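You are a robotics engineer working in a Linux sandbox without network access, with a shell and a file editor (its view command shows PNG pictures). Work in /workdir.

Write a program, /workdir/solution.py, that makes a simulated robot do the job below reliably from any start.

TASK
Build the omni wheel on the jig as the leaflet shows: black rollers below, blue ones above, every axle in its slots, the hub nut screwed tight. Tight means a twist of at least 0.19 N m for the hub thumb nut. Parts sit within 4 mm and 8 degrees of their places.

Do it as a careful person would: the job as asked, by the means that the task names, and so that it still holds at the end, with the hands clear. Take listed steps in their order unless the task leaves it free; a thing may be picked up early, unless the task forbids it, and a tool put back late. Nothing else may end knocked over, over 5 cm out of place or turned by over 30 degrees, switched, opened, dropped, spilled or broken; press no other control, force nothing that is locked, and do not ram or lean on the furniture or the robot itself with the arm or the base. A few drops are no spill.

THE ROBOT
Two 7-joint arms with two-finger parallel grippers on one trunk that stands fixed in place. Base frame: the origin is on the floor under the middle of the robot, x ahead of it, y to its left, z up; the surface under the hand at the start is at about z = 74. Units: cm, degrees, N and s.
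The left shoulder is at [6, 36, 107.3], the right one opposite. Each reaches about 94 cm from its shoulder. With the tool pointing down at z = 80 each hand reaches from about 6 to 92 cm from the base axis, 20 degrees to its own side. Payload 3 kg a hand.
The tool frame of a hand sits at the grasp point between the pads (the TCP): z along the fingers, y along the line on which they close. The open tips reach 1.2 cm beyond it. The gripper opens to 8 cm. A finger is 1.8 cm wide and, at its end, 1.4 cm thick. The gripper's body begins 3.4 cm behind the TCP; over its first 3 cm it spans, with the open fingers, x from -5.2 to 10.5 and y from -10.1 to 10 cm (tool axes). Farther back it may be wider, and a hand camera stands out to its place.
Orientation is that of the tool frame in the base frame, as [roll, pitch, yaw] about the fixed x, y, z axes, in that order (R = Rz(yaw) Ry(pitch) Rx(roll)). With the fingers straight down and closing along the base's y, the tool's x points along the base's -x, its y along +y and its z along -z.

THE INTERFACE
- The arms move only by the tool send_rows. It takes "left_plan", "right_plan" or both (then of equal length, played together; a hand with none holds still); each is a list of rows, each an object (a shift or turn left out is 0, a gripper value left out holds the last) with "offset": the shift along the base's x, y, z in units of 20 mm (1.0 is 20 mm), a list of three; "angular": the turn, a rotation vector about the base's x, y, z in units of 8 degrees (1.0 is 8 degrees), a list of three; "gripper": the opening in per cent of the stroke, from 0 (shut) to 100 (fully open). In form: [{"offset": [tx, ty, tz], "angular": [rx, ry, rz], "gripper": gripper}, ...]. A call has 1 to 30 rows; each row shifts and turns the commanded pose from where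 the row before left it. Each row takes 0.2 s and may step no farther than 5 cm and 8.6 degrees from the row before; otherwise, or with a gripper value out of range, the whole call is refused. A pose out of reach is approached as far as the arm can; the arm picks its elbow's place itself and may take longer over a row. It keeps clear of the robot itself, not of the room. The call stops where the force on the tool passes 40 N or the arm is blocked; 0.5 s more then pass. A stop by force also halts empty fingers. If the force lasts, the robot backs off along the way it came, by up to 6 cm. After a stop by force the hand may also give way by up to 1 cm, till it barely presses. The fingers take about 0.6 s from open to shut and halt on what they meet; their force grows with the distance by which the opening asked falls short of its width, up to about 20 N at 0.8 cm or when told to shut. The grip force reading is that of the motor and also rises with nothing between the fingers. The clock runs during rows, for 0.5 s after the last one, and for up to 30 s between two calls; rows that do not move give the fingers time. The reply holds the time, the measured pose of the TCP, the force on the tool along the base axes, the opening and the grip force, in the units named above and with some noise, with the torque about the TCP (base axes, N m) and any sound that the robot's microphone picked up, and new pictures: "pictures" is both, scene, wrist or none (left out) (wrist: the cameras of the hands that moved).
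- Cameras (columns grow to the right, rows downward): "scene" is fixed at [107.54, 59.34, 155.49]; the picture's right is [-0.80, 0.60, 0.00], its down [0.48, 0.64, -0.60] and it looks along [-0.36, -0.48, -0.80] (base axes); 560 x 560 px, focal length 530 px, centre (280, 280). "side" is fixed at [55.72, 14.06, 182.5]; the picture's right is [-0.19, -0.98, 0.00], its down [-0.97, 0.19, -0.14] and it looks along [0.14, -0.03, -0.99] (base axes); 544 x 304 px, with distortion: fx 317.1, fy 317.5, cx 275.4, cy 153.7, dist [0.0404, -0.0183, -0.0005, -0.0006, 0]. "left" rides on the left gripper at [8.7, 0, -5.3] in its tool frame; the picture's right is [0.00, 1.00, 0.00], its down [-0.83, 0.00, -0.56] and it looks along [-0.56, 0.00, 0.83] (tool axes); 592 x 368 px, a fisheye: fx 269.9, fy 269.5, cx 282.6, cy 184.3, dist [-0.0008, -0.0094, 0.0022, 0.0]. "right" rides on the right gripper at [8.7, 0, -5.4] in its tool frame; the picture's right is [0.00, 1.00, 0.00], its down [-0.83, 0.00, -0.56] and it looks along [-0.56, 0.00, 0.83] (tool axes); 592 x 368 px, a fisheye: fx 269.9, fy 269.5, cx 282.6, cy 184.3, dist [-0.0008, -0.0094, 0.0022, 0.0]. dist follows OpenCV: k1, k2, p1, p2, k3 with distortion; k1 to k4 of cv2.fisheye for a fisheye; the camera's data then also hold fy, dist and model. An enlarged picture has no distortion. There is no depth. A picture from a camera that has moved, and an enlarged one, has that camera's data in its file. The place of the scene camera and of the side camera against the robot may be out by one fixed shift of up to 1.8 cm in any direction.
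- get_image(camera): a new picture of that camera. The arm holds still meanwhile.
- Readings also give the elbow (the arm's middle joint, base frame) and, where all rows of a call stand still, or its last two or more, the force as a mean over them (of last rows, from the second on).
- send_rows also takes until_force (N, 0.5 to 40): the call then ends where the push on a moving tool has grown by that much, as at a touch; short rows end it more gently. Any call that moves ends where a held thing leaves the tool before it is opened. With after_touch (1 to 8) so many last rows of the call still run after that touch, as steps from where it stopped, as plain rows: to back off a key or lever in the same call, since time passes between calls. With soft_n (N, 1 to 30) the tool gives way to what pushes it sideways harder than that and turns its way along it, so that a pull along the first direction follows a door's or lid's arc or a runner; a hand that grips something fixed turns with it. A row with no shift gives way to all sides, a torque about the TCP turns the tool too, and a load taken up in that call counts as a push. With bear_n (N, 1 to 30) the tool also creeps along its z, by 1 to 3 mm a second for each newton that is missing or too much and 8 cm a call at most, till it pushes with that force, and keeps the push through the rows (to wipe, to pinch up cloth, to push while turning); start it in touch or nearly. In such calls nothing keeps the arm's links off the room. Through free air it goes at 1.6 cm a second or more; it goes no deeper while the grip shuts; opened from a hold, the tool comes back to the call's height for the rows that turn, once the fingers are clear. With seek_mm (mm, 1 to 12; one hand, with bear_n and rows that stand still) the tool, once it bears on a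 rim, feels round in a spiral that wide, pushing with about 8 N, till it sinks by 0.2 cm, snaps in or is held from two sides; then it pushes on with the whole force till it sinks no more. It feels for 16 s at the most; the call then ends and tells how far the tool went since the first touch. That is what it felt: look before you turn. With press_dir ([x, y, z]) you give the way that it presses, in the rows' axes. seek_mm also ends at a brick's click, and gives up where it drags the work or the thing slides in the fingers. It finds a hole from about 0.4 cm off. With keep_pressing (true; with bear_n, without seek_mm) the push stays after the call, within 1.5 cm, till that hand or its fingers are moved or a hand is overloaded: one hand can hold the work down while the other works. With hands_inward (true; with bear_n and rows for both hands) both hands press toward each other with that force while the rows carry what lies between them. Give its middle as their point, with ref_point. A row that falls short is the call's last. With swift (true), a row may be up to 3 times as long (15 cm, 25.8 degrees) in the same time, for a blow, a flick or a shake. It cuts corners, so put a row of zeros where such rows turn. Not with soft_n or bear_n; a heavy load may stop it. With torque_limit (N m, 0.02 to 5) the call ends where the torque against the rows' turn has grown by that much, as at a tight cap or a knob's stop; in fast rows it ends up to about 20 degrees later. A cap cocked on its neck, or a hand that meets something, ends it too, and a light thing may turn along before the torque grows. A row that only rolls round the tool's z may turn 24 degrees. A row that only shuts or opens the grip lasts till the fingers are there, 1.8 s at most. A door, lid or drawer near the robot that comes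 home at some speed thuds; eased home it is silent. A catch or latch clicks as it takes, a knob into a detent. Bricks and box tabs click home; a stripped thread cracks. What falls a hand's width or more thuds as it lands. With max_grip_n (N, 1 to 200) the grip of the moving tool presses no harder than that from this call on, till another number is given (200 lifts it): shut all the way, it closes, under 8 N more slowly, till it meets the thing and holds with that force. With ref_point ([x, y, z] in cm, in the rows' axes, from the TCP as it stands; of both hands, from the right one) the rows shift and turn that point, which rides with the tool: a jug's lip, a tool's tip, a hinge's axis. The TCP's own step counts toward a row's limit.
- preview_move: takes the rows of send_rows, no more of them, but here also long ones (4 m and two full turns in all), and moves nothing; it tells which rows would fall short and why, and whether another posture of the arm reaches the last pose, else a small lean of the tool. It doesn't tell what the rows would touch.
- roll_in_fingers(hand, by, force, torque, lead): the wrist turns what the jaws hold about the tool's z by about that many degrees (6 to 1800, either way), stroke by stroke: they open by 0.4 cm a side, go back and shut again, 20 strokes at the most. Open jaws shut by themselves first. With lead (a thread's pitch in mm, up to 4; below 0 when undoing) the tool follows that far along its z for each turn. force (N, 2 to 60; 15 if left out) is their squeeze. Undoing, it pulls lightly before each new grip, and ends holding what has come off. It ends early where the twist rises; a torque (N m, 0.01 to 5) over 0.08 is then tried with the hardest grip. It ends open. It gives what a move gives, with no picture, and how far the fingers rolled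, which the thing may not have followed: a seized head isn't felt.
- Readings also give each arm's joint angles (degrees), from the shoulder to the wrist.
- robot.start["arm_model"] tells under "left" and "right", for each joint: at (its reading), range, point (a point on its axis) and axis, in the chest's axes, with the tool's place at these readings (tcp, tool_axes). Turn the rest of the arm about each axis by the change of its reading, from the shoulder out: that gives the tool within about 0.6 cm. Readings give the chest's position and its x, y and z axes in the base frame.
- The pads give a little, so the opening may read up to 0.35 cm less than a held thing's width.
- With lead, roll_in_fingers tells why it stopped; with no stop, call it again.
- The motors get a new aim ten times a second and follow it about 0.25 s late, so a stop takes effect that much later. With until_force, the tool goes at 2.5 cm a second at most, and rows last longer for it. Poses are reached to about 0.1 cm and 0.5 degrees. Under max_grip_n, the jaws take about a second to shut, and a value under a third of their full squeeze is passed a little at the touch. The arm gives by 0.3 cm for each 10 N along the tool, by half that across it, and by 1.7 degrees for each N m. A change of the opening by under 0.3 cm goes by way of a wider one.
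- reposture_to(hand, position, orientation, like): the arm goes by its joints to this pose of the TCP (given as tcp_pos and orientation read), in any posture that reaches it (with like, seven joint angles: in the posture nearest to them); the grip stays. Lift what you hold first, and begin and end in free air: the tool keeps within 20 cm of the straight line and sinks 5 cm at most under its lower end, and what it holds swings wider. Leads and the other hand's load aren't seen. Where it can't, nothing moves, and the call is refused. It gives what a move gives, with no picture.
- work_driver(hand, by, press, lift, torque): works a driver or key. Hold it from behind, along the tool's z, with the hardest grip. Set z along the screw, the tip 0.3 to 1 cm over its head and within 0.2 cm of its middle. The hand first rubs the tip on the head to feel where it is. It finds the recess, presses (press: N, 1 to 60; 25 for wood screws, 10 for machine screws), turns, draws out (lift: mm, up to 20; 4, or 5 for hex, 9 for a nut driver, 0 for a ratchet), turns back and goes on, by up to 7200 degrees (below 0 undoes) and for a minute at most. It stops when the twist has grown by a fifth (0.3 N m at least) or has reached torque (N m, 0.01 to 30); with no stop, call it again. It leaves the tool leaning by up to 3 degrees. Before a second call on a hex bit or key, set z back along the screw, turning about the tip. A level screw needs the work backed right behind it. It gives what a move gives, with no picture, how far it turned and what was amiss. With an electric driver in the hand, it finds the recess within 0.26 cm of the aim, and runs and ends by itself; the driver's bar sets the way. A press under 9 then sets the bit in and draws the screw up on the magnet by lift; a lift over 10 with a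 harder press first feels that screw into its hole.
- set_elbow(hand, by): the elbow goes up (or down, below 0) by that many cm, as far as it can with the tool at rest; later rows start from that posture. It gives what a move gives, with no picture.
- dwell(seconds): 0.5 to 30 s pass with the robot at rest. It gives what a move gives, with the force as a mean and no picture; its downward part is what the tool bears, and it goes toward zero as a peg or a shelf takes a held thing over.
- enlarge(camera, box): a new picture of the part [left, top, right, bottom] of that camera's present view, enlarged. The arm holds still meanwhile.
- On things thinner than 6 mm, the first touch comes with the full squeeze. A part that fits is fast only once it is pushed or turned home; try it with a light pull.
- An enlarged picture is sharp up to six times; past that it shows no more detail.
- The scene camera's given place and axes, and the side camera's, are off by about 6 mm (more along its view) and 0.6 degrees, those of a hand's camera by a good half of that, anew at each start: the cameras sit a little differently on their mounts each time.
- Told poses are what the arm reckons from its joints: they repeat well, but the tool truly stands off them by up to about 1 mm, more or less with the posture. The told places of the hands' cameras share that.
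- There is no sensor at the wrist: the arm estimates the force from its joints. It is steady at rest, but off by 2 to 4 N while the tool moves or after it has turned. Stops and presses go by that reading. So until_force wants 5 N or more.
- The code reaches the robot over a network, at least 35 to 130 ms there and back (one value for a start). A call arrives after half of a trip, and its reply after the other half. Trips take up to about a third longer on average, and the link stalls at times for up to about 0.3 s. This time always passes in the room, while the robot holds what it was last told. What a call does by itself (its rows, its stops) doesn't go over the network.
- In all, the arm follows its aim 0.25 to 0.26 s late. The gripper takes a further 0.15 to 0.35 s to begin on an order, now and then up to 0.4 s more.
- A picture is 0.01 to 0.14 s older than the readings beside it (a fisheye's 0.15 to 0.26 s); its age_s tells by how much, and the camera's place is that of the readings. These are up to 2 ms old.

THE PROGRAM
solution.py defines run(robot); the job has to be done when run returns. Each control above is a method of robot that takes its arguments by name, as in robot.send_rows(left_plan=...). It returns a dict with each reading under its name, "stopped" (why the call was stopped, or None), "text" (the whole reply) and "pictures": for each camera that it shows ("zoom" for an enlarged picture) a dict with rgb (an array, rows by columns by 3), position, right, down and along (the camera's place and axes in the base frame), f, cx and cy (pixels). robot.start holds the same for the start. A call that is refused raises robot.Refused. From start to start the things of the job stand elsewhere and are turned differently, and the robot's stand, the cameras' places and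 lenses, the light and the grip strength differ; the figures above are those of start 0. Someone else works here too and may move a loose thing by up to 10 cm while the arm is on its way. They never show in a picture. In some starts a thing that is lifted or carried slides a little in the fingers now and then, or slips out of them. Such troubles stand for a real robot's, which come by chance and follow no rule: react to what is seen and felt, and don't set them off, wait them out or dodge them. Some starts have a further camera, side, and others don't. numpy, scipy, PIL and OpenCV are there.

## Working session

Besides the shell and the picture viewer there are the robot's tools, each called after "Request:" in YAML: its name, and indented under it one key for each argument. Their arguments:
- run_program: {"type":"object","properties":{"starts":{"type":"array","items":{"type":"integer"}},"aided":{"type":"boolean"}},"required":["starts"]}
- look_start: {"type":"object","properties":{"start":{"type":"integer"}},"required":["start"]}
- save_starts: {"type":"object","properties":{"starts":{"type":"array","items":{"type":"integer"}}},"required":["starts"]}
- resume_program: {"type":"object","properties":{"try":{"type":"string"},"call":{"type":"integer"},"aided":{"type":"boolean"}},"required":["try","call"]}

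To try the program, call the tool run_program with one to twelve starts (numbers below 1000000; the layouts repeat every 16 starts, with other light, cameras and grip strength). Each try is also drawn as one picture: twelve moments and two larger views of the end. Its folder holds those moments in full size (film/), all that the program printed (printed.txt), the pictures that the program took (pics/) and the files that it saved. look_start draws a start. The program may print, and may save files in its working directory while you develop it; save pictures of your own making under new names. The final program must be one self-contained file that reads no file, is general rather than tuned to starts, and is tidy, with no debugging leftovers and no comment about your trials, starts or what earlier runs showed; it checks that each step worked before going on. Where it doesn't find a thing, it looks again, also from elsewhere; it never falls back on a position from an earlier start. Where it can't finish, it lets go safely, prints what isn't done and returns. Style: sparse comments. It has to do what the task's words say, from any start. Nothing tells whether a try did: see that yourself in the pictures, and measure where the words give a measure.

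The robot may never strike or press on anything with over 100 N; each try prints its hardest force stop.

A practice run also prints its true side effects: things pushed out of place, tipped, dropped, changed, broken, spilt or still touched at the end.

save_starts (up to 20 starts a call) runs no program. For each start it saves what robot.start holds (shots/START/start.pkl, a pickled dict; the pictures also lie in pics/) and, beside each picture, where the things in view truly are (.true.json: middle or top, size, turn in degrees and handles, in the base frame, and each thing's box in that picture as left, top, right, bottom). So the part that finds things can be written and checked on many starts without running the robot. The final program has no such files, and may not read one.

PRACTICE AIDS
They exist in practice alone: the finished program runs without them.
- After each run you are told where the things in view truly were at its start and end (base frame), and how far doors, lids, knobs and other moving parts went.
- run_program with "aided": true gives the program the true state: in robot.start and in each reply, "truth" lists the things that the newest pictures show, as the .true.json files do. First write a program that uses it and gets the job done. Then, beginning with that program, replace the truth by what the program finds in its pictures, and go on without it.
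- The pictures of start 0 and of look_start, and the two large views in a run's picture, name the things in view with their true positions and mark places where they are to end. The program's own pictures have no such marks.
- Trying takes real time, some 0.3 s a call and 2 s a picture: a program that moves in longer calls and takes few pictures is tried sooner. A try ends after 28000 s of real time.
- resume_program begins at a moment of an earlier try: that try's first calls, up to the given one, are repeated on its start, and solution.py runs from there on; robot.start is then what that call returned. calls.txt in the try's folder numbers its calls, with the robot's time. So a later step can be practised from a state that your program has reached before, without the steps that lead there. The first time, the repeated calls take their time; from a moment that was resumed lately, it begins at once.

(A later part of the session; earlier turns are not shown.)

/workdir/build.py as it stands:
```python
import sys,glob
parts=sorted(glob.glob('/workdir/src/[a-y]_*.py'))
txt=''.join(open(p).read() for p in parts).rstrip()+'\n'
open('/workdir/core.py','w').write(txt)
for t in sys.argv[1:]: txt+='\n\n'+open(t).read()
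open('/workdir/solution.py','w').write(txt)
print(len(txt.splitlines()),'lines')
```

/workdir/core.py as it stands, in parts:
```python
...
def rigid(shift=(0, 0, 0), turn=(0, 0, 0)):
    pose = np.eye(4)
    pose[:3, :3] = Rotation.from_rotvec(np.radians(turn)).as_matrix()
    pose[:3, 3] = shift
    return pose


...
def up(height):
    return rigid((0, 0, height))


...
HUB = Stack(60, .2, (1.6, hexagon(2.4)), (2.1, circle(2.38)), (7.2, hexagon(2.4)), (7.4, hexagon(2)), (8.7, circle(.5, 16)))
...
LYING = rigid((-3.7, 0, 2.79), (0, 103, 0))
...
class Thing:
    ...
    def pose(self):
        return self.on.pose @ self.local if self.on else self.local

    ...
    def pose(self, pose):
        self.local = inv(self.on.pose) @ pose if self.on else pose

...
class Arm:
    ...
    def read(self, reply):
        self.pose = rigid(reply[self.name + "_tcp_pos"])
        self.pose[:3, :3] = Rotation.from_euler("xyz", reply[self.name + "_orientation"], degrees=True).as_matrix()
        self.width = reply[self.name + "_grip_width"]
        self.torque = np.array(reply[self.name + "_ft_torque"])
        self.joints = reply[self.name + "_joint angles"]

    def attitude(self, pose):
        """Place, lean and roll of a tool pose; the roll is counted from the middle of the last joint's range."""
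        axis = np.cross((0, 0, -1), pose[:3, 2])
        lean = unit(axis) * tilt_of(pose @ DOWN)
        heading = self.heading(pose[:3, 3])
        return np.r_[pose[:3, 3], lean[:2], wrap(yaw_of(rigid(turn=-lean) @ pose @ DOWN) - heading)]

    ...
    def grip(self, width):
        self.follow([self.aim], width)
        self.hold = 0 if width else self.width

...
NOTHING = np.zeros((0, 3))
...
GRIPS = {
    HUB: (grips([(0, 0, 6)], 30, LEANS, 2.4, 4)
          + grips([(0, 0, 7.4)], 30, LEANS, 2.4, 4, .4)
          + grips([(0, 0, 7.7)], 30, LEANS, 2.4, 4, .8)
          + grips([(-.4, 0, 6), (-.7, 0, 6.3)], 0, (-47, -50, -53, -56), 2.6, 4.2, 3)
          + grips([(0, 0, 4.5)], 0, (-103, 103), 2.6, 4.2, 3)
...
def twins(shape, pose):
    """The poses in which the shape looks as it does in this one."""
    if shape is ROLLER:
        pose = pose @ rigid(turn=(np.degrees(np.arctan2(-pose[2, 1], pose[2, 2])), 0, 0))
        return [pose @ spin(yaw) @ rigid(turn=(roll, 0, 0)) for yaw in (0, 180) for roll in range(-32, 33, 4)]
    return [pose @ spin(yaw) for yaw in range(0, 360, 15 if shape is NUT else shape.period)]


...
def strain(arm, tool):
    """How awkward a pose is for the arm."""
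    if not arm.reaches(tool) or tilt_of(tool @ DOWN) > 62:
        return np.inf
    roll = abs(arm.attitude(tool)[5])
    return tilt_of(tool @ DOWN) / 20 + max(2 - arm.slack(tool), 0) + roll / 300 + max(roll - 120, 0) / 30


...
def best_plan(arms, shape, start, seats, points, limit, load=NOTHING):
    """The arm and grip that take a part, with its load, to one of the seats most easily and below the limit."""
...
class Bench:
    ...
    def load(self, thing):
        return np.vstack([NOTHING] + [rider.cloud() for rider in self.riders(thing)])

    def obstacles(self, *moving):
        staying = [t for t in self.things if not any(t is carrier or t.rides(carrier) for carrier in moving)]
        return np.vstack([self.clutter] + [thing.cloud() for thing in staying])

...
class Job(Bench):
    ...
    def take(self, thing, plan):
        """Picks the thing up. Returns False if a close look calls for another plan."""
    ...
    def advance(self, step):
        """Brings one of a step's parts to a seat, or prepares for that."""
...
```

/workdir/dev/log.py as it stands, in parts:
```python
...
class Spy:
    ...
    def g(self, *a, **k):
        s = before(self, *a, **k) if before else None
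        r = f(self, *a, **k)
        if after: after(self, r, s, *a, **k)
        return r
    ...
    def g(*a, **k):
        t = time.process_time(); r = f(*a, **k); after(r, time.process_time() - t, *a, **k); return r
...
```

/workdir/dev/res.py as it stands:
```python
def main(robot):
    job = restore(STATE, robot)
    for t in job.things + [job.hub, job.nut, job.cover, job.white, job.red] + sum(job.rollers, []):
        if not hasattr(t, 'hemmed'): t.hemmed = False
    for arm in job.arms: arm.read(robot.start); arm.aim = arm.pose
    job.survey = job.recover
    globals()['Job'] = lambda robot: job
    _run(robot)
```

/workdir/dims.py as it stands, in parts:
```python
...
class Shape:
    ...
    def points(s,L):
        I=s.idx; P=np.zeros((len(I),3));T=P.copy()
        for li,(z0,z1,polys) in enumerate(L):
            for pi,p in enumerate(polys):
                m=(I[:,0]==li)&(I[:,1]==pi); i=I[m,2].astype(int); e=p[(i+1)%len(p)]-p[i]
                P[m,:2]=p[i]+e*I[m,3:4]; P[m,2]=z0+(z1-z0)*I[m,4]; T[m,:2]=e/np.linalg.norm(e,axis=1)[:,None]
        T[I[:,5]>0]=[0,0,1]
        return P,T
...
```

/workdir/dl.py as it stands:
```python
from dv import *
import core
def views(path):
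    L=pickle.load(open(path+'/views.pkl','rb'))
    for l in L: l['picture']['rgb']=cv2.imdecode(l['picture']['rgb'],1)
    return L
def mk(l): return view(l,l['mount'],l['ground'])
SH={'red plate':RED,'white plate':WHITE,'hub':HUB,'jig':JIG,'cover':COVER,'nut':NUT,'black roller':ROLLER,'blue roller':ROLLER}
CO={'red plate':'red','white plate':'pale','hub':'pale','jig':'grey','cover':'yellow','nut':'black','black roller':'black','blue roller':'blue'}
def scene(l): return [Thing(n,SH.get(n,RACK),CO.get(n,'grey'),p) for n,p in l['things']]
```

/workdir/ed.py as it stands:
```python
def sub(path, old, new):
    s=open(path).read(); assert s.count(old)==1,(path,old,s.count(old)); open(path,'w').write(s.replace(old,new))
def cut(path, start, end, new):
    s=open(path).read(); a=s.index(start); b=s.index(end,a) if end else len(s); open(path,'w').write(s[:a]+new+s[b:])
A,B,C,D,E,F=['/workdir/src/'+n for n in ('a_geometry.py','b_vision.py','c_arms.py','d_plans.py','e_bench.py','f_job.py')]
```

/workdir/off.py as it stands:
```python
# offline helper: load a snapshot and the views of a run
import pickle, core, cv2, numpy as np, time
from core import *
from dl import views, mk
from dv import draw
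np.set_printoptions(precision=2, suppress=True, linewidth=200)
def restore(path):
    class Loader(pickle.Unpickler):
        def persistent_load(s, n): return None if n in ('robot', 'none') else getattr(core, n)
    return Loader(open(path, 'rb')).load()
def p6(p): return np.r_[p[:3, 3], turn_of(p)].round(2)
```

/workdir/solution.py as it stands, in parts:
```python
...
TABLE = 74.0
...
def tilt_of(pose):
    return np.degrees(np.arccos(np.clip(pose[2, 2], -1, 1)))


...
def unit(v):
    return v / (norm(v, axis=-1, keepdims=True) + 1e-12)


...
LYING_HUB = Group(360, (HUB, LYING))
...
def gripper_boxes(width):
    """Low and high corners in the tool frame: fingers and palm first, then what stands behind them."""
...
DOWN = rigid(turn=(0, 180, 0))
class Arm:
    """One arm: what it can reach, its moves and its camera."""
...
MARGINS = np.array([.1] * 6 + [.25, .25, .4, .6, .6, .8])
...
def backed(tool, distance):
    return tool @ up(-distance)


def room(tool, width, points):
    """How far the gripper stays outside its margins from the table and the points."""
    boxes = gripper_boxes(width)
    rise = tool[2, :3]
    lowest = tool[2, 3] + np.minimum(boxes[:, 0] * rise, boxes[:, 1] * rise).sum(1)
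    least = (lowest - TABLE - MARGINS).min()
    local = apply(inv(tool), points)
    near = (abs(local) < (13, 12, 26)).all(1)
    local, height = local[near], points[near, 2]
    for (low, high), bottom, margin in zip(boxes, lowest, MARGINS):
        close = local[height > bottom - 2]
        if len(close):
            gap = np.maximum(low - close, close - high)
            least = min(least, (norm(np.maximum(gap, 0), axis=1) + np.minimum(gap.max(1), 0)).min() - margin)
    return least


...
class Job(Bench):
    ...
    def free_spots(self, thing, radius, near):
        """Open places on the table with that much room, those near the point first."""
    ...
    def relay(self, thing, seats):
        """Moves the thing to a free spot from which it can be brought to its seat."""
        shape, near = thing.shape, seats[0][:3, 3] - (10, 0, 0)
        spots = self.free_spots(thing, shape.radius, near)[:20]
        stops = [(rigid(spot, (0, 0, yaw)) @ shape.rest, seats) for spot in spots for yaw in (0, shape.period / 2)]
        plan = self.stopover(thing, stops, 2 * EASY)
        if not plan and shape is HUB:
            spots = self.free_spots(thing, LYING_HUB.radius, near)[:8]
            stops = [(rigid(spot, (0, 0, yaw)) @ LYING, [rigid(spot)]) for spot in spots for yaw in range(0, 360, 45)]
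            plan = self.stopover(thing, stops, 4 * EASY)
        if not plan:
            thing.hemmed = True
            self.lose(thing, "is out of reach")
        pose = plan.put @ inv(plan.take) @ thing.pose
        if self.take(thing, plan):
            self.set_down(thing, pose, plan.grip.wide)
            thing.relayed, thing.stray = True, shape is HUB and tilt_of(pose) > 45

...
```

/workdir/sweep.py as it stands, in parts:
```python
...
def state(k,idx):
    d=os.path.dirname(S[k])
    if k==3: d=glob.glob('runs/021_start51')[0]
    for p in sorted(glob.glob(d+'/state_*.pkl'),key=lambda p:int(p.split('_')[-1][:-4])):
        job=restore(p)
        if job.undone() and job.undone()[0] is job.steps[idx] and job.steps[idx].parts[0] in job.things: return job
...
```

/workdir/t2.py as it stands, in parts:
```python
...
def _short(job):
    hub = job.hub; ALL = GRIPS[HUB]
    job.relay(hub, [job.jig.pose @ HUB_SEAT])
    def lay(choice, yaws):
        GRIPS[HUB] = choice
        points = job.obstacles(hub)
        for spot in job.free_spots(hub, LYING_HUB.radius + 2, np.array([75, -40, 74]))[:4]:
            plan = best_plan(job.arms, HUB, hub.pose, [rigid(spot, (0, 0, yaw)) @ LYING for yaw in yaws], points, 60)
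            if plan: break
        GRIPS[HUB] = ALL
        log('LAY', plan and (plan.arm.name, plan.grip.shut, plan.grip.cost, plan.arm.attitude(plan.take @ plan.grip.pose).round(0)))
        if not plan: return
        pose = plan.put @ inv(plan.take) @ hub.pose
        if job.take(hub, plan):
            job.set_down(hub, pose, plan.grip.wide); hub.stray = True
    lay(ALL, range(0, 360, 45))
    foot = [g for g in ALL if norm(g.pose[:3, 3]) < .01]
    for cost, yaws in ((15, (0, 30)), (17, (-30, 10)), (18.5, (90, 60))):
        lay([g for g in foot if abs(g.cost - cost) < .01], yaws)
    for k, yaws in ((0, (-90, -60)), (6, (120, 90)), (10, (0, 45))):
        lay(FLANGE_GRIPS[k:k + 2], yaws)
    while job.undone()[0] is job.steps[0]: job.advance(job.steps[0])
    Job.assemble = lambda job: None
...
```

```bash
cd /workdir && export OMP_NUM_THREADS=1 && (python3 dry.py 0 0 0 1 2 3 4 5 6 7 > dry_a.txt 2>&1 & python3 dry.py 0 0 8 9 10 11 12 13 14 15 > dry_b.txt 2>&1; wait); cat dry_a.txt dry_b.txt > dry_old.txt; cut -c1-260 dry_old.txt
python3 - <<'E'
from ed import *
sub(D,'''def room(tool, width, points):
    """How far the gripper stays outside its margins from the table and the points."""
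    boxes = gripper_boxes(width)
    rise = tool[2, :3]
    lowest = tool[2, 3] + np.minimum(boxes[:, 0] * rise, boxes[:, 1] * rise).sum(1)
    least = (lowest - TABLE - MARGINS).min()
''','''def wrist_room(tool, points):
    """How far the wrist's housing, which hangs on the low side of a leaning hand, stays from the table and the points."""
    if tilt_of(tool @ DOWN) < 25:
        return np.inf
    across = unit(np.cross(tool[:3, 2], (0, 0, 1)))
    middle = backed(tool, Arm.WRIST)[:3, 3] + Arm.CRANK * np.cross(tool[:3, 2], across)
    ways = points[points[:, 2] > middle[2] - 9] - middle
    ways -= np.clip(ways @ across, -8, 8)[:, None] * across
    return norm(ways, axis=1).min(initial=middle[2] - TABLE) - 6.3


def room(tool, width, points):
    """How far the gripper and wrist stay outside their margins from the table and the points."""
    boxes = gripper_boxes(width)
    rise = tool[2, :3]
    lowest = tool[2, 3] + np.minimum(boxes[:, 0] * rise, boxes[:, 1] * rise).sum(1)
    least = min((lowest - TABLE - MARGINS).min(), wrist_room(tool, points))
''')
E
python3 build.py; cp good_026.py solution.py; (python3 dry.py 0 0 0 1 2 3 4 5 6 7 > dry_a.txt 2>&1 & python3 dry.py 0 0 8 9 10 11 12 13 14 15 > dry_b.txt 2>&1; wait); cat dry_a.txt dry_b.txt > dry_new.txt; echo; diff <(sed 's/ cpu.*//' dry_old.txt) <(sed 's/ cpu.*//' dry_new.txt) | cut -c1-260
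```

```text
0 [78.  9.] hubL1 redL1 kL1 kL1 kL1 kR2 (-120 L1) kL1 kR2 whiR2 bL0 bL0 bL0 bL1 (-120 L1) bL0 bL1 covL0 nutR4 screw left lean 0 screw left lean 0 centre6 | 632s cpu 23
     room -0.74 nut [ 78.    9.   83.1  -0.   -0.  -24.4]
1 [78.   9.1] hubR5 redL0 kL1 kL1 kL1 kR2 (-120 L1) kL1 kR2 whiR2 bL0 bL0 bL0 bL1 (-120 L1) bL0 bL1 covL0 nutR4 screw left lean 0 screw left lean 0 centre6 | 640s cpu 21
     room -0.74 nut [ 78.    9.1  83.1   0.   -0.  -24.5]
2 [83.   9.1] relay hubR1 hubL2 redL1 kL1 kL1 kL1 (-60 L14) kL1 (-60 L8) kL1 (-60 L2) kL1 whiR4 bL0 bL1 bR1 (-60 L15) bR1 (-60 L9) bR1 (-60 L3) bR1 covL2 relay nutR0 nutL4 screw left lean 10 screw left lean 10 centre6 | 784s cpu 40
     room -0.74 nut [83.   9.1 83.1 -5.  -8.7 34.3]
3 [78. -6.] relay hubR9 hubR0 redL2 kL1 kR1 kL1 kR1 (-120 R1) kL1 kR1 whiR0 bR0 bR0 bR0 bR1 (-120 R1) bR1 bR1 covL4 nutR0 screw right lean 0 screw right lean 0 centre6 | 683s cpu 32
     room -0.74 nut [78.  -6.  83.1  0.  -0.  22.4]
4 [78.  4.] hubR3 redL1 kL1 kR1 kL1 kR2 (-120 L1) kL1 kR2 whiR0> bR0 bL0 bL1 bL2 (-120 L2) bR0 bL0 covL0 nutR5 screw left lean 0 screw left lean 0 centre6 | 678s cpu 27
     room -0.74 nut [ 78.    4.   83.1   0.   -0.  -21. ]
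5 [78.  4.] hubR3 redL0 kL1 kR1 kL1 kR2 (-120 L1) kL1 kR2 whiR0> bR0 bL0 bL1 bL2 (-120 L2) bR0 bL0 covL0 nutR2 screw left lean 0 screw left lean 0 centre6 | 674s cpu 26
     room -0.74 nut [ 78.    4.   83.1  -0.   -0.  -21. ]
6 [78. -1.] hubR2 redL0 kL1 kR1 kL1 kR1 (-120 R3) kL1 kR2 whiR0 bR0 bR0 bL1 (-180 R4) bR0 bR0 bL1 covL2 relay nutR9 nutR1 screw right lean 0 screw right lean 0 centre6 | 712s cpu 49
     room -0.74 nut [78.  -1.  83.1 10.  -0.  19.1]
7 [78. 14.] relay hubR0 hubL0 redL0 kL1 kL1 kL1 (180 L2) kL1 kL1 kL1 whiL3 bL0 bL0 bL0 bL1 (-120 L1) bL0 bL0 covL0 relay nutR0 nutL0 screw left lean 0 screw left lean 0 centre6 | 658s cpu 46
     room -0.74 nut [ 78.   14.   83.1  -0.   -0.  -28. ]
8 [78.  -5.9] relay hubR12 hubR0 redL2 kL1 kR1 kL1 kR1 (-120 R1) kL1 kR1 whiR0 bR0 bR0 bR0 bR1 (-120 R1) bR1 bR1 covL4 nutR0 screw right lean 0 screw right lean 0 centre6 | 685s cpu 28
     room -0.74 nut [78.  -5.9 83.1  0.  -0.  22.3]
9 [78.  4.] hubR3 redL0 kL1 kR1 kL1 kR2 (-120 L1) kL1 kR2 whiR0 bR0 bL0 bL1 bL2 (-120 L2) bR0 bL0 covL0 nutR2 screw left lean 0 screw left lean 0 centre6 | 674s cpu 19
     room -0.74 nut [ 78.    4.   83.1  -0.   -0.  -21. ]
10 [78.  4.] hubR3 redL0 kL1 kR1 kL1 kR2 (-120 L1) kL1 kR2 whiR0 bR0 bL0 bL1 bL2 (-120 L2) bR0 bL0 covL0 nutR2 screw left lean 0 screw left lean 0 centre6 | 674s cpu 27
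     room -0.74 nut [ 78.    4.   83.1  -0.   -0.  -21. ]
11 [78. 14.] relay hubR7 hubL0 redL0 kL1 kL1 kL1 (-180 L2) kL1 kL1 kL1 whiL1 bL0 bL0 bL0 bL1 (-120 L1) bL0 bL0 covL0 nutL4 screw left lean 0 screw left lean 0 centre6 | 617s cpu 33
     room -0.74 nut [ 78.   14.   83.1  -0.   -0.  -28. ]
12 [78.  -5.9] hubR2 redL2 kL1 kR1 kL1 kR1 (-120 R1) kL1 kR1 whiR0 bR0 bR0 bR0 bR1 (-120 R1) bR1 bR1 covL4 nutR0 screw right lean 0 screw right lean 0 centre6 | 661s cpu 27
     room -0.74 nut [78.  -5.9 83.1  0.   0.  22.3]
13 [78.  4.] hubR3 redL1 kL1 kR1 kL1 kR2 (-120 L1) kL1 kR2 whiR5 bR0 bL0 bL1 bL2 (-120 L2) bR0 bL0 covL0 nutR2 screw left lean 0 screw left lean 0 centre6 | 675s cpu 26
     room -0.74 nut [ 78.    4.   83.1  -0.   -0.  -21. ]
14 [78.   4.1] hubR3 redL0 kL1 kR1 kL1 kR2 (-120 L1) kL1 kR2 whiR0 bR0 bL0 bL1 bL2 (-120 L2) bR0 bL0 covL0 nutR2 screw left lean 0 screw left lean 0 centre6 | 674s cpu 26
     room -0.74 nut [ 78.    4.1  83.1  -0.   -0.  -21.1]
15 [78. -1.] hubR2 redL0 kL1 kR1 kL1 kR1 (-120 R3) kL1 kR2 whiR0 bR0 bR0 bL1 (180 R4) bR0 bR0 bL1 covL2 nutR1 screw right lean 0 screw right lean 0 centre6 | 688s cpu 27
     room -0.74 nut [78.  -1.  83.1 10.  -0.  19.1]
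1598 lines

13c13
< 6 [78. -1.] hubR2 redL0 kL1 kR1 kL1 kR1 (-120 R3) kL1 kR2 whiR0 bR0 bR0 bL1 (-180 R4) bR0 bR0 bL1 covL2 relay nutR9 nutR1 screw right lean 0 screw right lean 0 centre6 | 712s
---
> 6 [78. -1.] hubR2 redL0 kL1 kR1 kL1 kR1 (-120 R3) kL1 kR2 whiR0 bR0 bR0 bL1 (-180 R4) bR0 bR0 bL1 covL2 relay nutR10 nutR1 screw right lean 0 screw right lean 0 centre6 | 719s
```

```bash
cd /workdir && export OMP_NUM_THREADS=1 && ( (time python3 sweep.py 1,3,5,6 12) > sweep1.out 2>&1; cp sweep.pkl sweep1.pkl; (time python3 sweep.py 0 6) > sweep.out 2>&1 ); cat sweep1.out sweep.out
```

```text
Still running in the background as job /tmp/bash_jobs.1000/b4a746c48d07 (pid 10072).
```

```bash
cd /workdir; cat sweep1.out sweep.out
```

```text
red plate 192 failed 0 max cpu 0.2 max r ok 88.3
    
white plate 192 failed 6 max cpu 8.7 max r ok 90.1
    2:(92,-6)a23,r91 2:(93,-8)a7,r92 2:(92,-9)a357,r90 7:(88,-0)a17,r89 13:(93,-5)a47,r93 13:(91,-7)a51,r90
cover 192 failed 1 max cpu 2.0 max r ok 86.0
    2:(94,43)a357,r89
nut 192 failed 11 max cpu 27.9 max r ok 88.3
    0:(97,-33)a355,r91 0:(97,-29)a19,r92 0:(98,-32)a3,r92 0:(94,-30)a17,r88 0:(96,-26)a38,r90 4:(94,-42)a317,r89 4:(95,-37)a3,r89 4:(97,-34)a20,r91 6:(101,-36)a333,r95 6:(96,-40)a285,r90 6:(98,-40)a299,r92

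real	8m24.344s
user	14m54.558s
sys	0m1.517s
```

```bash
cd /workdir && cat sweep.out; python3 - <<'E'
import pickle,collections
R=pickle.load(open('/workdir/sweep.pkl','rb'))
print(collections.Counter((r[5][1:] if r[5] else None) for r in R))
E
```

```text
hub 96 failed 16 max cpu 53.2 max r ok 88.3
    3:(92,-39)a85,r87 3:(96,-47)a282,r91 3:(90,-41)a144,r84 3:(96,-44)a325,r91 3:(91,-45)a220,r85 3:(95,-38)a56,r89 8:(98,-39)a265,r92 8:(94,-38)a211,r88 8:(94,-39)a268,r88 8:(94,-38)a219,r88 8:(92,-38)a194,r86 8:(97,-35)a47,r91 11:(93,-20)a35,r89 11:(94,-20)a23,r90 14:(90,-28)a11,r85 15:(91,-38)a2,r85

real	22m0.018s
user	41m46.276s
sys	0m28.437s
Counter({(2.6, 13.3): 48, None: 16, (0.5, 16): 10, (2.6, 15.0): 8, (2.6, 8.6): 8, (2.6, 8.3): 6})
```

```bash
cd /workdir && export OMP_NUM_THREADS=1 && cat > t.py <<'E'
from sweep import *
import core
R=[r for r in pickle.load(open('sweep.pkl','rb')) if r[5] is None]
W=core.wrist_room
def case(r):
    out=[]
    for name,f in (('soft',lambda t,p:W(t,p)/4),('none',lambda t,p:np.inf)):
        core.wrist_room=f
        job=state(r[0],0); t=job.hub; t.pose=r[7]; t.stray=True; t.relayed=t.hemmed=False
        for x in job.things: x.hemmed=False
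        try: job.advance(job.steps[0])
        except Go as g:
            p=g.args[0]; tool=p.take@p.grip.pose
            out.append((name,round(float(p.cost),1),p.grip.shut,p.arm.attitude(tool).round(0),round(W(tool,job.obstacles(t)),2),round(W(tool,job.clutter),2),round(W(tool,NOTHING),2)))
        except Trouble: out.append((name,None))
    print(r[0],r[2],r[4],*out,flush=True)
if __name__=='__main__':
    from multiprocessing import Pool
    Pool(2).map(case,[r for r in R if r[4]<88.6 or r[2][1]<-46],1)
E
timeout 570 python3 t.py
```

```text
3 [ 96.1 -47.4] 90.9 ('soft', None) ('none', None)
3 [ 92.5 -38.9] 86.6 ('soft', 19.6, 0.5, array([ 92., -37.,  79.,  -7., -32.,  98.]), np.float64(11.05), np.float64(11.05), np.float64(11.05)) ('none', 19.6, 0.5, array([ 92., -37.,  79.,  -7., -32.,  98.]), np.float64(11.05), np.float64(11.05), np.float64(11.05))
3 [ 90.3 -41.2] 84.5 ('soft', 17.7, 2.6, array([ 88., -38.,  77., -13., -11.,  82.]), inf, inf, inf) ('none', 17.7, 2.6, array([ 88., -38.,  77., -13., -11.,  82.]), inf, inf, inf)
3 [ 90.8 -45.3] 85.3 ('soft', 19.4, 0.5, array([ 88., -45.,  79., -36., -16., -84.]), np.float64(8.62), np.float64(8.62), np.float64(8.62)) ('none', 19.6, 0.5, array([ 88., -45.,  79., -36., -16., -84.]), np.float64(8.62), np.float64(8.62), np.float64(8.62))
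8 [ 93.9 -39.3] 88.0 ('soft', 19.4, 0.5, array([ 93., -42.,  78.,   6., -42., -14.]), np.float64(7.36), np.float64(7.36), np.float64(7.36)) ('none', 20.0, 0.5, array([ 93., -42.,  79.,   1., -34., -15.]), np.float64(10.84), np.float64(10.84), np.float64(10.84))
8 [ 93.7 -37.9] 87.7 ('soft', None) ('none', 20.8, 0.5, array([ 90., -37.,  78., -50., -32.,  94.]), np.float64(-1.95), np.float64(0.55), np.float64(0.55))
8 [ 93.5 -38.4] 87.6 ('soft', None) ('none', 19.9, 0.5, array([ 91., -38.,  78., -41., -32., 101.]), np.float64(0.98), np.float64(3.48), np.float64(3.48))
8 [ 91.9 -37.6] 85.9 ('soft', 17.1, 2.6, array([ 88., -39.,  77.,   8., -15., -18.]), inf, inf, inf) ('none', 17.7, 2.6, array([ 88., -39.,  77.,   8., -15., -18.]), inf, inf, inf)
14 [ 90.4 -28.4] 84.7 ('soft', None) ('none', 20.6, 2.6, array([ 89., -29.,  76.,  16., -51., 145.]), np.float64(-1.76), np.float64(-1.76), np.float64(0.94))
15 [ 91.2 -38.4] 85.3 ('soft', None) ('none', None)
```

```bash
cd /workdir && export OMP_NUM_THREADS=1 && python3 - <<'E'
from ed import *
sub(D,'''    """How far the wrist's housing, which hangs on the low side of a leaning hand, stays from the table and the points."""''',
'''    """Room for the wrist's housing, which hangs on the low side of a leaning hand; scaled to the fingers' margins."""''')
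sub(D,'''    return norm(ways, axis=1).min(initial=middle[2] - TABLE) - 6.3
''','''    return (norm(ways, axis=1).min(initial=middle[2] - TABLE) - 6.3) / 4
''')
sub(F,'''self.free_spots(thing, LYING_HUB.radius, near)[:8]''','''self.free_spots(thing, LYING_HUB.radius, near)[:14]''')
E
python3 build.py; cp good_026.py solution.py; (python3 dry.py 0 0 0 1 2 3 4 5 6 7 > dry_a.txt 2>&1 & python3 dry.py 0 0 8 9 10 11 12 13 14 15 > dry_b.txt 2>&1; wait); cat dry_a.txt dry_b.txt > dry_new.txt; echo; diff <(sed 's/ cpu.*//' dry_old.txt) <(sed 's/ cpu.*//' dry_new.txt) | cut -c1-260
```

```text
1598 lines

13c13
< 6 [78. -1.] hubR2 redL0 kL1 kR1 kL1 kR1 (-120 R3) kL1 kR2 whiR0 bR0 bR0 bL1 (-180 R4) bR0 bR0 bL1 covL2 relay nutR9 nutR1 screw right lean 0 screw right lean 0 centre6 | 712s
---
> 6 [78. -1.] hubR2 redL0 kL1 kR1 kL1 kR1 (-120 R3) kL1 kR2 whiR0 bR0 bR0 bL1 (-180 R4) bR0 bR0 bL1 covL2 relay nutR10 nutR1 screw right lean 0 screw right lean 0 centre6 | 719s
```

```bash
cd /workdir && python3 - <<'E'
s=open('t2.py').read()
s=s.replace("    foot = [","    lay(ALL, (0, 20, -20))\n    foot = [").replace("((15, (0, 30)), (17, (-30, 10)), (18.5, (90, 60)))","((15, (0, 30)), (17, (-20, 10)), (18.5, (20, -10, 0)))")
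s=s.replace("((0, (-90, -60)), (6, (120, 90)), (10, (0, 45)))","((4, (-90, -60)),)")
open('t2.py','w').write(s)
E
python3 build.py dev/log.py dev/res.py t2.py
```

```text
1743 lines
```

Request:
resume_program:
  try: "028_start520019"
  call: 32

```text
start 520019: the program ran to its end; ended at 161 s after 32 calls; force stops 0; side effects: none; picture: runs/031_start520019/film.png
truly, at the start (base frame, cm): wheel hub middle [94.0, -42.3, 78.3], turned 25.0 degrees; red spoke plate middle [78.8, 8.1, 74.7], turned -34.0 degrees; white spoke plate middle [80.1, -23.5, 75.2], turned 54.0 degrees; yellow cover plate middle [75.6, 27.4, 74.7], turned -90.0 degrees; black roller middle [62.0, 21.5, 75.6], turned -90.0 degrees; black roller middle [62.0, 16.9, 75.6], turned -90.0 degrees; black roller middle [62.0, 12.3, 75.6], turned -90.0 degrees; black roller middle [62.0, 7.7, 75.6], turned -90.0 degrees; black roller middle [62.0, 3.1, 75.6], turned -90.0 degrees; black roller middle [62.0, -1.5, 75.6], turned -90.0 degrees; blue roller middle [62.0, -10.5, 75.6], turned -90.0 degrees; blue roller middle [62.0, -15.1, 75.6], turned -90.0 degrees; blue roller middle [62.0, -19.7, 75.6], turned -90.0 degrees; blue roller middle [62.0, -24.3, 75.6], turned -90.0 degrees; blue roller middle [62.0, -28.9, 75.6], turned -90.0 degrees; blue roller middle [62.0, -33.5, 75.6], turned -90.0 degrees
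truly, at the end (base frame, cm): wheel hub middle [78.0, -6.0, 79.7], turned -90.0 degrees; red spoke plate middle [78.8, 8.1, 74.7], turned -34.0 degrees; white spoke plate middle [80.1, -23.5, 75.2], turned 54.0 degrees; yellow cover plate middle [75.6, 27.4, 74.7], turned -90.0 degrees; black roller middle [62.0, 21.5, 75.6], turned -90.0 degrees; black roller middle [62.0, 16.9, 75.6], turned -90.0 degrees; black roller middle [62.0, 12.3, 75.6], turned -90.0 degrees; black roller middle [62.0, 7.7, 75.6], turned -90.0 degrees; black roller middle [62.0, 3.1, 75.6], turned -90.0 degrees; black roller middle [62.0, -1.5, 75.6], turned -90.0 degrees; blue roller middle [62.0, -10.5, 75.6], turned -90.0 degrees; blue roller middle [62.0, -15.1, 75.6], turned -90.0 degrees; blue roller middle [62.0, -19.7, 75.6], turned -90.0 degrees; blue roller middle [62.0, -24.3, 75.6], turned -90.0 degrees; blue roller middle [62.0, -28.9, 75.6], turned -90.0 degrees; blue roller middle [62.0, -33.5, 75.6], turned -90.0 degrees
The wheel is built and its nut is tight.
```

```bash
cd /workdir && grep -n "LAY\|held\|locate.*hub\|TROUBLE\|STOP\|SHORT\|follow right 1 0\|TWIST\|SETTLE" runs/031_start520019/log.txt | cut -c1-200
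```

```text
4:  33   92.2 RELAY
5:  33   92.2 STOPOVER hub ('right', np.float64(8.68), 2.4, array([ 93.9, -42.4,  81.4,  -3.1, -29.8, 133.2]), array([ 68. ,  -6. ,  81.4, -30. ,   0. ,  19.2]))
8:  35  101.9    locate 1 hub match 0.98 moved [-0.02  0.08  0.02] [0.06 0.06 0.67] at [ 93.92 -42.32  74.02   0.07   0.05  24.71]
11:  38  106.7      follow right 1 0 {} err [-0.05 -0.02  0.  ] [-0.31  0.06  0.24] w 2.37 F [-0.2 -0.4  1.5] T [-0.06 -0.11 -0.01] j3 34.0
15:  41  114.3    held 2 hub match 0.95 moved [-0.05 -0.02  0.02] [ 0.74 -0.57 -0.35] at [ 67.97  -5.96  76.97   0.78   0.12 -60.24]
19:  44  120.9 LAY None
20:  44  120.9 LAY None
21:  44  120.9 LAY None
22:  44  120.9 LAY None
23:  44  120.9 LAY None
24:  44  120.9 LAY None
29:  46  127.1    locate 3 hub match 0.93 moved [-0.   -0.05 -0.03] [0.18 0.07 0.6 ] at [ 68.    -6.05  73.99   0.12   0.16 -59.4 ]
32:  49  131.9      follow right 1 0 {} err [0.01 0.02 0.03] [0.12 0.23 0.21] w 2.39 F [-0.6  0.2  2.4] T [ 0.02 -0.13 -0.24] j3 30.5
37:  52  137.0    held 4 hub match 0.92 moved [-0.14  0.06  0.03] [ 0.47  0.01 -0.06] at [ 77.82  -5.91  79.25   0.62   0.18 -90.27]
40:  54  139.5    held 5 hub match 0.91 moved [-0.01 -0.07 -0.02] [-0.05  0.02 -0.09] at [ 77.94  -5.96  77.6   -0.     0.12 -90.36]
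44:  57  142.8    held 6 hub match 0.9 moved [0.05 0.04 0.01] [ 0.04 -0.05  0.02] at [ 77.94  -5.91  75.41   0.07   0.11 -90.34]
49:  60  146.4    locate 7 hub match 0.87 moved [0.02 0.01 0.  ] [ 0.34 -0.14 -0.06] at [ 77.88  -5.94  75.39   0.38   0.16 -90.43]
```

```bash
cd /workdir && export OMP_NUM_THREADS=1 && cat > t.py <<'E'
from off import *
import core
job=restore('runs/028_start520019/state_32.pkl'); hub=job.hub
pts=job.obstacles(hub); W=core.wrist_room; arm=job.arms[1]
print(job.free_spots(hub, LYING_HUB.radius + 2, np.array([75, -40, 74])), len(job.free_spots(hub, LYING_HUB.radius, np.array([75, -40, 74]))))
for spot in job.free_spots(hub, LYING_HUB.radius + 2, np.array([75, -40, 74]))[:2]:
  for yaw in range(0,360,45):
    for g in GRIPS[HUB]:
        if 7.5<g.cost<9:
            for p in twins(HUB,rigid(spot,(0,0,yaw))@LYING):
                t=p@g.pose
                if strain(arm,t)<99:
                    core.wrist_room=lambda *a:np.inf
                    r=min(room(at,g.wide,pts) for at in (t,backed(t,1.5),backed(t,4),up(2)@t))
                    if r>-.2: print(spot,yaw,g.cost,g.pose[:3,3],arm.attitude(t).round(0),'room %.2f wrist %.2f'%(r,4*W(t,pts)), 'clutter %.2f'%(4*W(t,job.clutter)))
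E
python3 t.py
```

```text
[array([ 85., -40.,  74.])] 6
[ 85. -40.  74.] 135 8.3 [-0.4  0.   6. ] [ 83. -38.  76. -35. -35.  92.] room -0.16 wrist -0.69 clutter 2.09
[ 85. -40.  74.] 135 8.6 [-0.4  0.   6. ] [ 83. -38.  76. -33. -33.  92.] room 0.15 wrist 0.44 clutter 3.21
[ 85. -40.  74.] 135 8.3 [-0.7  0.   6.3] [ 83. -38.  76. -35. -35.  92.] room 0.08 wrist -0.48 clutter 2.32
[ 85. -40.  74.] 135 8.6 [-0.7  0.   6.3] [ 83. -38.  76. -33. -33.  92.] room 0.38 wrist 0.65 clutter 3.44
[ 85. -40.  74.] 180 8.3 [-0.4  0.   6. ] [ 83. -40.  76.  -0. -50. 138.] room -0.15 wrist -0.70 clutter 0.05
[ 85. -40.  74.] 180 8.6 [-0.4  0.   6. ] [ 83. -40.  76.  -0. -47. 138.] room 0.15 wrist 0.41 clutter 1.06
[ 85. -40.  74.] 180 8.0 [-0.7  0.   6.3] [ 82. -40.  76.  -0. -53. 138.] room -0.13 wrist -1.56 clutter -0.72
[ 85. -40.  74.] 180 8.3 [-0.7  0.   6.3] [ 82. -40.  76.  -0. -50. 138.] room 0.11 wrist -0.46 clutter 0.25
[ 85. -40.  74.] 180 8.6 [-0.7  0.   6.3] [ 82. -40.  76.  -0. -47. 138.] room 0.38 wrist 0.64 clutter 1.26
```

```bash
cd /workdir && export OMP_NUM_THREADS=1 && cat > t.py <<'E'
from off import *
import core
job=restore('runs/028_start520019/state_43.pkl'); hub=job.hub
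pts=job.obstacles(hub); W=core.wrist_room
print(p6(hub.pose))
for arm in job.arms:
    for g in GRIPS[HUB]:
        if 8.2<g.cost<9:
            for p in twins(HUB,hub.pose):
                t=p@g.pose
                if strain(arm,t)<99:
                    core.wrist_room=lambda *a:np.inf
                    r=[round(room(at,g.wide,pts),2) for at in (t,backed(t,1.5),backed(t,4),up(2)@t)]
                    print(arm.name,g.cost,g.pose[:3,3],arm.attitude(t).round(0),r,'wrist %.2f'%(4*W(t,pts)), 'clutter %.2f'%(4*W(t,job.clutter)))
core.wrist_room=W
print(best_plan(job.arms, HUB, hub.pose, [rigid((85,-40,74), (0, 0, yaw)) @ LYING for yaw in range(0,360,45)], pts, 60))
print(job.free_spots(hub, LYING_HUB.radius + 2, np.array([75, -40, 74])))
E
python3 t.py
```

```text
[ 68.    -6.    74.02   0.     0.   -60.  ]
left 8.3 [-0.4  0.   6. ] [ 68.  -6.  80. -46. -26.  19.] [np.float64(-2.02), np.float64(-1.25), np.float64(-0.17), np.float64(-0.8)] wrist 2.35 clutter 2.35
left 8.3 [-0.4  0.   6. ] [ 68.  -6.  80.  -0. -53.  79.] [np.float64(-0.1), np.float64(-0.44), np.float64(-0.44), np.float64(1.15)] wrist 2.35 clutter 2.35
left 8.3 [-0.4  0.   6. ] [ 68.  -6.  80.  46. -26. 139.] [np.float64(-2.07), np.float64(-1.15), np.float64(-0.23), np.float64(-0.78)] wrist 2.35 clutter 2.35
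left 8.3 [-0.4  0.   6. ] [ 68.  -6.  80. -46.  26. -41.] [np.float64(-1.16), np.float64(-0.56), np.float64(0.91), np.float64(0.5)] wrist 4.67 clutter 4.67
left 8.6 [-0.4  0.   6. ] [ 68.  -6.  80. -48. -28.  19.] [np.float64(-1.98), np.float64(-1.63), np.float64(-0.6), np.float64(-1.17)] wrist 1.20 clutter 1.20
left 8.6 [-0.4  0.   6. ] [ 68.  -6.  80.  -0. -56.  79.] [np.float64(-0.63), np.float64(-0.93), np.float64(-0.93), np.float64(0.73)] wrist 1.22 clutter 1.22
left 8.6 [-0.4  0.   6. ] [ 68.  -6.  80.  48. -28. 139.] [np.float64(-2.05), np.float64(-1.56), np.float64(-0.65), np.float64(-1.16)] wrist 1.20 clutter 1.20
left 8.6 [-0.4  0.   6. ] [ 68.  -6.  80. -48.  28. -41.] [np.float64(-1.6), np.float64(-1.02), np.float64(0.21), np.float64(-0.03)] wrist 2.60 clutter 4.00
left 8.3 [-0.7  0.   6.3] [ 68.  -5.  80. -46. -26.  19.] [np.float64(-1.9), np.float64(-0.88), np.float64(-0.03), np.float64(-0.57)] wrist 2.65 clutter 2.65
left 8.3 [-0.7  0.   6.3] [ 67.  -6.  80.  -0. -53.  79.] [np.float64(-0.36), np.float64(-0.38), np.float64(-0.15), np.float64(1.21)] wrist 2.66 clutter 2.66
left 8.3 [-0.7  0.   6.3] [ 68.  -7.  80.  46. -26. 140.] [np.float64(-1.86), np.float64(-0.82), np.float64(-0.05), np.float64(-0.58)] wrist 2.65 clutter 2.65
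left 8.3 [-0.7  0.   6.3] [ 68.  -5.  80. -46.  26. -41.] [np.float64(-0.94), np.float64(-0.29), np.float64(1.21), np.float64(0.8)] wrist 4.51 clutter 4.51
left 8.6 [-0.7  0.   6.3] [ 68.  -5.  80. -48. -28.  19.] [np.float64(-2.02), np.float64(-1.32), np.float64(-0.55), np.float64(-0.95)] wrist 1.50 clutter 1.50
left 8.6 [-0.7  0.   6.3] [ 67.  -6.  80.  -0. -56.  79.] [np.float64(-0.33), np.float64(-0.84), np.float64(-0.76), np.float64(0.81)] wrist 1.50 clutter 1.50
left 8.6 [-0.7  0.   6.3] [ 68.  -7.  80.  48. -28. 140.] [np.float64(-2.08), np.float64(-1.24), np.float64(-0.62), np.float64(-0.95)] wrist 1.50 clutter 1.50
left 8.6 [-0.7  0.   6.3] [ 68.  -5.  80. -48.  28. -41.] [np.float64(-1.27), np.float64(-0.75), np.float64(0.51), np.float64(0.27)] wrist 4.21 clutter 4.21
right 8.3 [-0.4  0.   6. ] [  68.   -6.   80.  -46.  -26. -131.] [np.float64(-2.02), np.float64(-1.25), np.float64(-0.17), np.float64(-0.8)] wrist 2.35 clutter 2.35
right 8.3 [-0.4  0.   6. ] [ 68.  -6.  80.  -0. -53. -71.] [np.float64(-0.1), np.float64(-0.44), np.float64(-0.44), np.float64(1.15)] wrist 2.35 clutter 2.35
right 8.3 [-0.4  0.   6. ] [ 68.  -6.  80.  46. -26. -11.] [np.float64(-2.07), np.float64(-1.15), np.float64(-0.23), np.float64(-0.78)] wrist 2.35 clutter 2.35
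right 8.3 [-0.4  0.   6. ] [68. -6. 80. 46. 26. 49.] [np.float64(-0.35), np.float64(-0.38), np.float64(-0.19), np.float64(1.22)] wrist 2.65 clutter 5.15
right 8.6 [-0.4  0.   6. ] [  68.   -6.   80.  -48.  -28. -131.] [np.float64(-1.98), np.float64(-1.63), np.float64(-0.6), np.float64(-1.17)] wrist 1.20 clutter 1.20
right 8.6 [-0.4  0.   6. ] [ 68.  -6.  80.  -0. -56. -71.] [np.float64(-0.63), np.float64(-0.93), np.float64(-0.93), np.float64(0.73)] wrist 1.22 clutter 1.22
right 8.6 [-0.4  0.   6. ] [ 68.  -6.  80.  48. -28. -11.] [np.float64(-2.05), np.float64(-1.56), np.float64(-0.65), np.float64(-1.16)] wrist 1.20 clutter 1.20
right 8.6 [-0.4  0.   6. ] [68. -6. 80. 48. 28. 49.] [np.float64(-0.63), np.float64(-0.82), np.float64(-0.8), np.float64(0.82)] wrist 1.50 clutter 4.00
right 8.3 [-0.7  0.   6.3] [  68.   -5.   80.  -46.  -26. -131.] [np.float64(-1.9), np.float64(-0.88), np.float64(-0.03), np.float64(-0.57)] wrist 2.65 clutter 2.65
right 8.3 [-0.7  0.   6.3] [ 67.  -6.  80.  -0. -53. -71.] [np.float64(-0.36), np.float64(-0.38), np.float64(-0.15), np.float64(1.21)] wrist 2.66 clutter 2.66
right 8.3 [-0.7  0.   6.3] [ 68.  -7.  80.  46. -26. -11.] [np.float64(-1.86), np.float64(-0.82), np.float64(-0.05), np.float64(-0.58)] wrist 2.65 clutter 2.65
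right 8.3 [-0.7  0.   6.3] [68. -7. 80. 46. 26. 50.] [np.float64(-0.32), np.float64(-0.32), np.float64(0.11), np.float64(1.28)] wrist 5.45 clutter 5.45
right 8.6 [-0.7  0.   6.3] [  68.   -5.   80.  -48.  -28. -131.] [np.float64(-2.02), np.float64(-1.32), np.float64(-0.55), np.float64(-0.95)] wrist 1.50 clutter 1.50
right 8.6 [-0.7  0.   6.3] [ 67.  -6.  80.  -0. -56. -71.] [np.float64(-0.33), np.float64(-0.84), np.float64(-0.76), np.float64(0.81)] wrist 1.50 clutter 1.50
right 8.6 [-0.7  0.   6.3] [ 68.  -7.  80.  48. -28. -11.] [np.float64(-2.08), np.float64(-1.24), np.float64(-0.62), np.float64(-0.95)] wrist 1.50 clutter 1.50
right 8.6 [-0.7  0.   6.3] [68. -7. 80. 48. 28. 50.] [np.float64(-0.35), np.float64(-0.74), np.float64(-0.59), np.float64(0.9)] wrist 1.80 clutter 4.30
None
[array([ 85., -40.,  74.])]
```

```bash
cd /workdir && python3 - <<'E'
s=open('t2.py').read()
s=s.replace("028_start520019/state_32","027_start520019/state_34").replace("    lay(ALL, range(0, 360, 45))\n","")
open('t2.py','w').write(s)
E
cat t2.py; python3 build.py dev/log.py dev/res.py t2.py
```

```text
STATE='/workdir/runs/027_start520019/state_34.pkl'
def _short(job):
    hub = job.hub; ALL = GRIPS[HUB]
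    job.relay(hub, [job.jig.pose @ HUB_SEAT])
    def lay(choice, yaws):
        GRIPS[HUB] = choice
        points = job.obstacles(hub)
        for spot in job.free_spots(hub, LYING_HUB.radius + 2, np.array([75, -40, 74]))[:4]:
            plan = best_plan(job.arms, HUB, hub.pose, [rigid(spot, (0, 0, yaw)) @ LYING for yaw in yaws], points, 60)
            if plan: break
        GRIPS[HUB] = ALL
        log('LAY', plan and (plan.arm.name, plan.grip.shut, plan.grip.cost, plan.arm.attitude(plan.take @ plan.grip.pose).round(0)))
        if not plan: return
        pose = plan.put @ inv(plan.take) @ hub.pose
        if job.take(hub, plan):
            job.set_down(hub, pose, plan.grip.wide); hub.stray = True
    lay(ALL, (0, 20, -20))
    foot = [g for g in ALL if norm(g.pose[:3, 3]) < .01]
    for cost, yaws in ((15, (0, 30)), (17, (-20, 10)), (18.5, (20, -10, 0))):
        lay([g for g in foot if abs(g.cost - cost) < .01], yaws)
    for k, yaws in ((4, (-90, -60)),):
        lay(FLANGE_GRIPS[k:k + 2], yaws)
    while job.undone()[0] is job.steps[0]: job.advance(job.steps[0])
    Job.assemble = lambda job: None
Job.assemble = _short
1742 lines
```

Request:
resume_program:
  try: "027_start520019"
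  call: 34

```text
start 520019: the program ran to its end; ended at 381 s after 50 calls; force stops 0; side effects: none; picture: runs/032_start520019/film.png
truly, at the start (base frame, cm): wheel hub middle [94.0, -42.3, 78.3], turned 25.0 degrees; red spoke plate middle [78.8, 8.1, 74.7], turned -34.0 degrees; white spoke plate middle [80.1, -23.5, 75.2], turned 54.0 degrees; yellow cover plate middle [75.6, 27.4, 74.7], turned -90.0 degrees; black roller middle [62.0, 21.5, 75.6], turned -90.0 degrees; black roller middle [62.0, 16.9, 75.6], turned -90.0 degrees; black roller middle [62.0, 12.3, 75.6], turned -90.0 degrees; black roller middle [62.0, 7.7, 75.6], turned -90.0 degrees; black roller middle [62.0, 3.1, 75.6], turned -90.0 degrees; black roller middle [62.0, -1.5, 75.6], turned -90.0 degrees; blue roller middle [62.0, -10.5, 75.6], turned -90.0 degrees; blue roller middle [62.0, -15.1, 75.6], turned -90.0 degrees; blue roller middle [62.0, -19.7, 75.6], turned -90.0 degrees; blue roller middle [62.0, -24.3, 75.6], turned -90.0 degrees; blue roller middle [62.0, -28.9, 75.6], turned -90.0 degrees; blue roller middle [62.0, -33.5, 75.6], turned -90.0 degrees
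truly, at the end (base frame, cm): wheel hub middle [96.2, -47.3, 75.8], turned -20.0 degrees; red spoke plate middle [78.8, 8.1, 74.7], turned -34.0 degrees; white spoke plate middle [80.1, -23.5, 75.2], turned 54.0 degrees; yellow cover plate middle [75.6, 27.4, 74.7], turned -90.0 degrees; black roller middle [62.0, 21.5, 75.6], turned -90.0 degrees; black roller middle [62.0, 16.9, 75.6], turned -90.0 degrees; black roller middle [62.0, 12.3, 75.6], turned -90.0 degrees; black roller middle [62.0, 7.7, 75.6], turned -90.0 degrees; black roller middle [62.0, 3.1, 75.6], turned -90.0 degrees; black roller middle [62.0, -1.5, 75.6], turned -90.0 degrees; blue roller middle [62.0, -10.5, 75.6], turned -90.0 degrees; blue roller middle [62.0, -15.1, 75.6], turned -90.0 degrees; blue roller middle [62.0, -19.7, 75.6], turned -90.0 degrees; blue roller middle [62.0, -24.3, 75.6], turned -90.0 degrees; blue roller middle [62.0, -28.9, 75.6], turned -90.0 degrees; blue roller middle [62.0, -33.5, 75.6], turned -90.0 degrees
Setback: the hub is out of reach
Setback: the hub is out of reach
Setback: the hub is out of reach
Setback: the hub is out of reach
Stopped: the hub is out of reach. Not done: hub, red plate, black rollers, white plate, blue rollers, cover, nut, tightening the nut.
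```

```bash
cd /workdir && grep -n "LAY\|held\|locate.*hub\|TROUBLE\|STOP\|SHORT\|follow right 1 0\|TWIST\|SETTLE\|FIND" runs/032_start520019/log.txt | cut -c1-200
```

```text
8:  40  113.7 FIND [1, 2] hub  0.06 edge 0.13 col 0.59 [ 95.76 -46.91  74.72 -10.81   7.04 -20.83] cpu 7.51
9:  40  113.7 FIND [1, 2] hub lying 0.62 edge 0.62 col 0.92 [ 95.88 -47.82  73.97   0.59   1.1   76.82] cpu 1.52
14:  44  132.4 SETTLE [3, 4] hub  0.79 edge 0.79 col 0.74 [ 95.17 -51.43  76.83 -67.95  86.02  53.87] cpu 0.04
16:  44  132.4 RELAY
17:  44  132.4 STOPOVER hub None
18:  44  132.4 STOPOVER hub None
19:  44  132.4 TROUBLE the hub is out of reach
27:  49  164.8 FIND [5, 6] hub  0.08 edge 0.2 col 0.56 [ 98.63 -48.65  71.69   7.44 -31.98  -2.36] cpu 12.77
28:  49  164.8 FIND [5, 6] hub lying 0.74 edge 0.74 col 0.91 [ 95.99 -47.8   74.01  -0.39   0.25  77.21] cpu 2.06
33:  53  189.4 SETTLE [7, 8] hub  0.71 edge 0.71 col 0.71 [ 95.13 -51.38  76.85 -67.82  86.16  54.16] cpu 3.39
35:  53  189.4 RELAY
36:  53  189.4 STOPOVER hub None
37:  53  189.4 STOPOVER hub None
38:  53  189.4 TROUBLE the hub is out of reach
46:  58  224.8 FIND [9, 10] hub  0.04 edge 0.11 col 0.52 [ 96.42 -47.05  74.82 -16.83  -5.69 -38.95] cpu 9.44
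47:  58  224.8 FIND [9, 10] hub lying 0.7 edge 0.7 col 0.92 [ 95.99 -47.79  73.99  -0.04   0.68  76.97] cpu 1.47
52:  62  245.5 SETTLE [11, 12] hub  0.79 edge 0.79 col 0.76 [ 95.15 -51.41  76.81 -67.91  86.05  53.93] cpu 1.83
54:  62  245.5 RELAY
55:  62  245.5 STOPOVER hub None
56:  62  245.5 STOPOVER hub None
57:  62  245.5 TROUBLE the hub is out of reach
65:  67  274.3 FIND [13, 14] hub  0.06 edge 0.21 col 0.49 [ 98.52 -48.17  71.48   7.74 -25.48  35.11] cpu 13.42
66:  67  274.3 FIND [13, 14] hub lying 0.72 edge 0.72 col 0.93 [ 95.99 -47.8   73.97   0.01   0.65  77.  ] cpu 1.8
71:  71  299.4 SETTLE [15, 16] hub  0.71 edge 0.71 col 0.65 [ 95.19 -51.39  76.79 -67.93  86.07  54.13] cpu 2.61
73:  71  299.4 RELAY
74:  71  299.4 STOPOVER hub None
75:  71  299.4 STOPOVER hub None
76:  71  299.4 TROUBLE the hub is out of reach
84:  76  332.0 FIND [17, 18] hub  0.09 edge 0.2 col 0.6 [ 98.19 -47.79  72.69 -17.03 -30.67  50.65] cpu 7.38
85:  76  332.0 FIND [17, 18] hub lying 0.72 edge 0.72 col 0.92 [ 95.98 -47.81  74.04  -0.29   0.43  77.07] cpu 1.47
90:  80  350.5 SETTLE [19, 20] hub  0.75 edge 0.75 col 0.76 [ 95.13 -51.39  76.85 -68.05  85.94  53.86] cpu 0.04
92:  80  350.5 RELAY
93:  80  350.5 STOPOVER hub None
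94:  80  350.5 STOPOVER hub None
95:  80  350.5 TROUBLE the hub is out of reach
```

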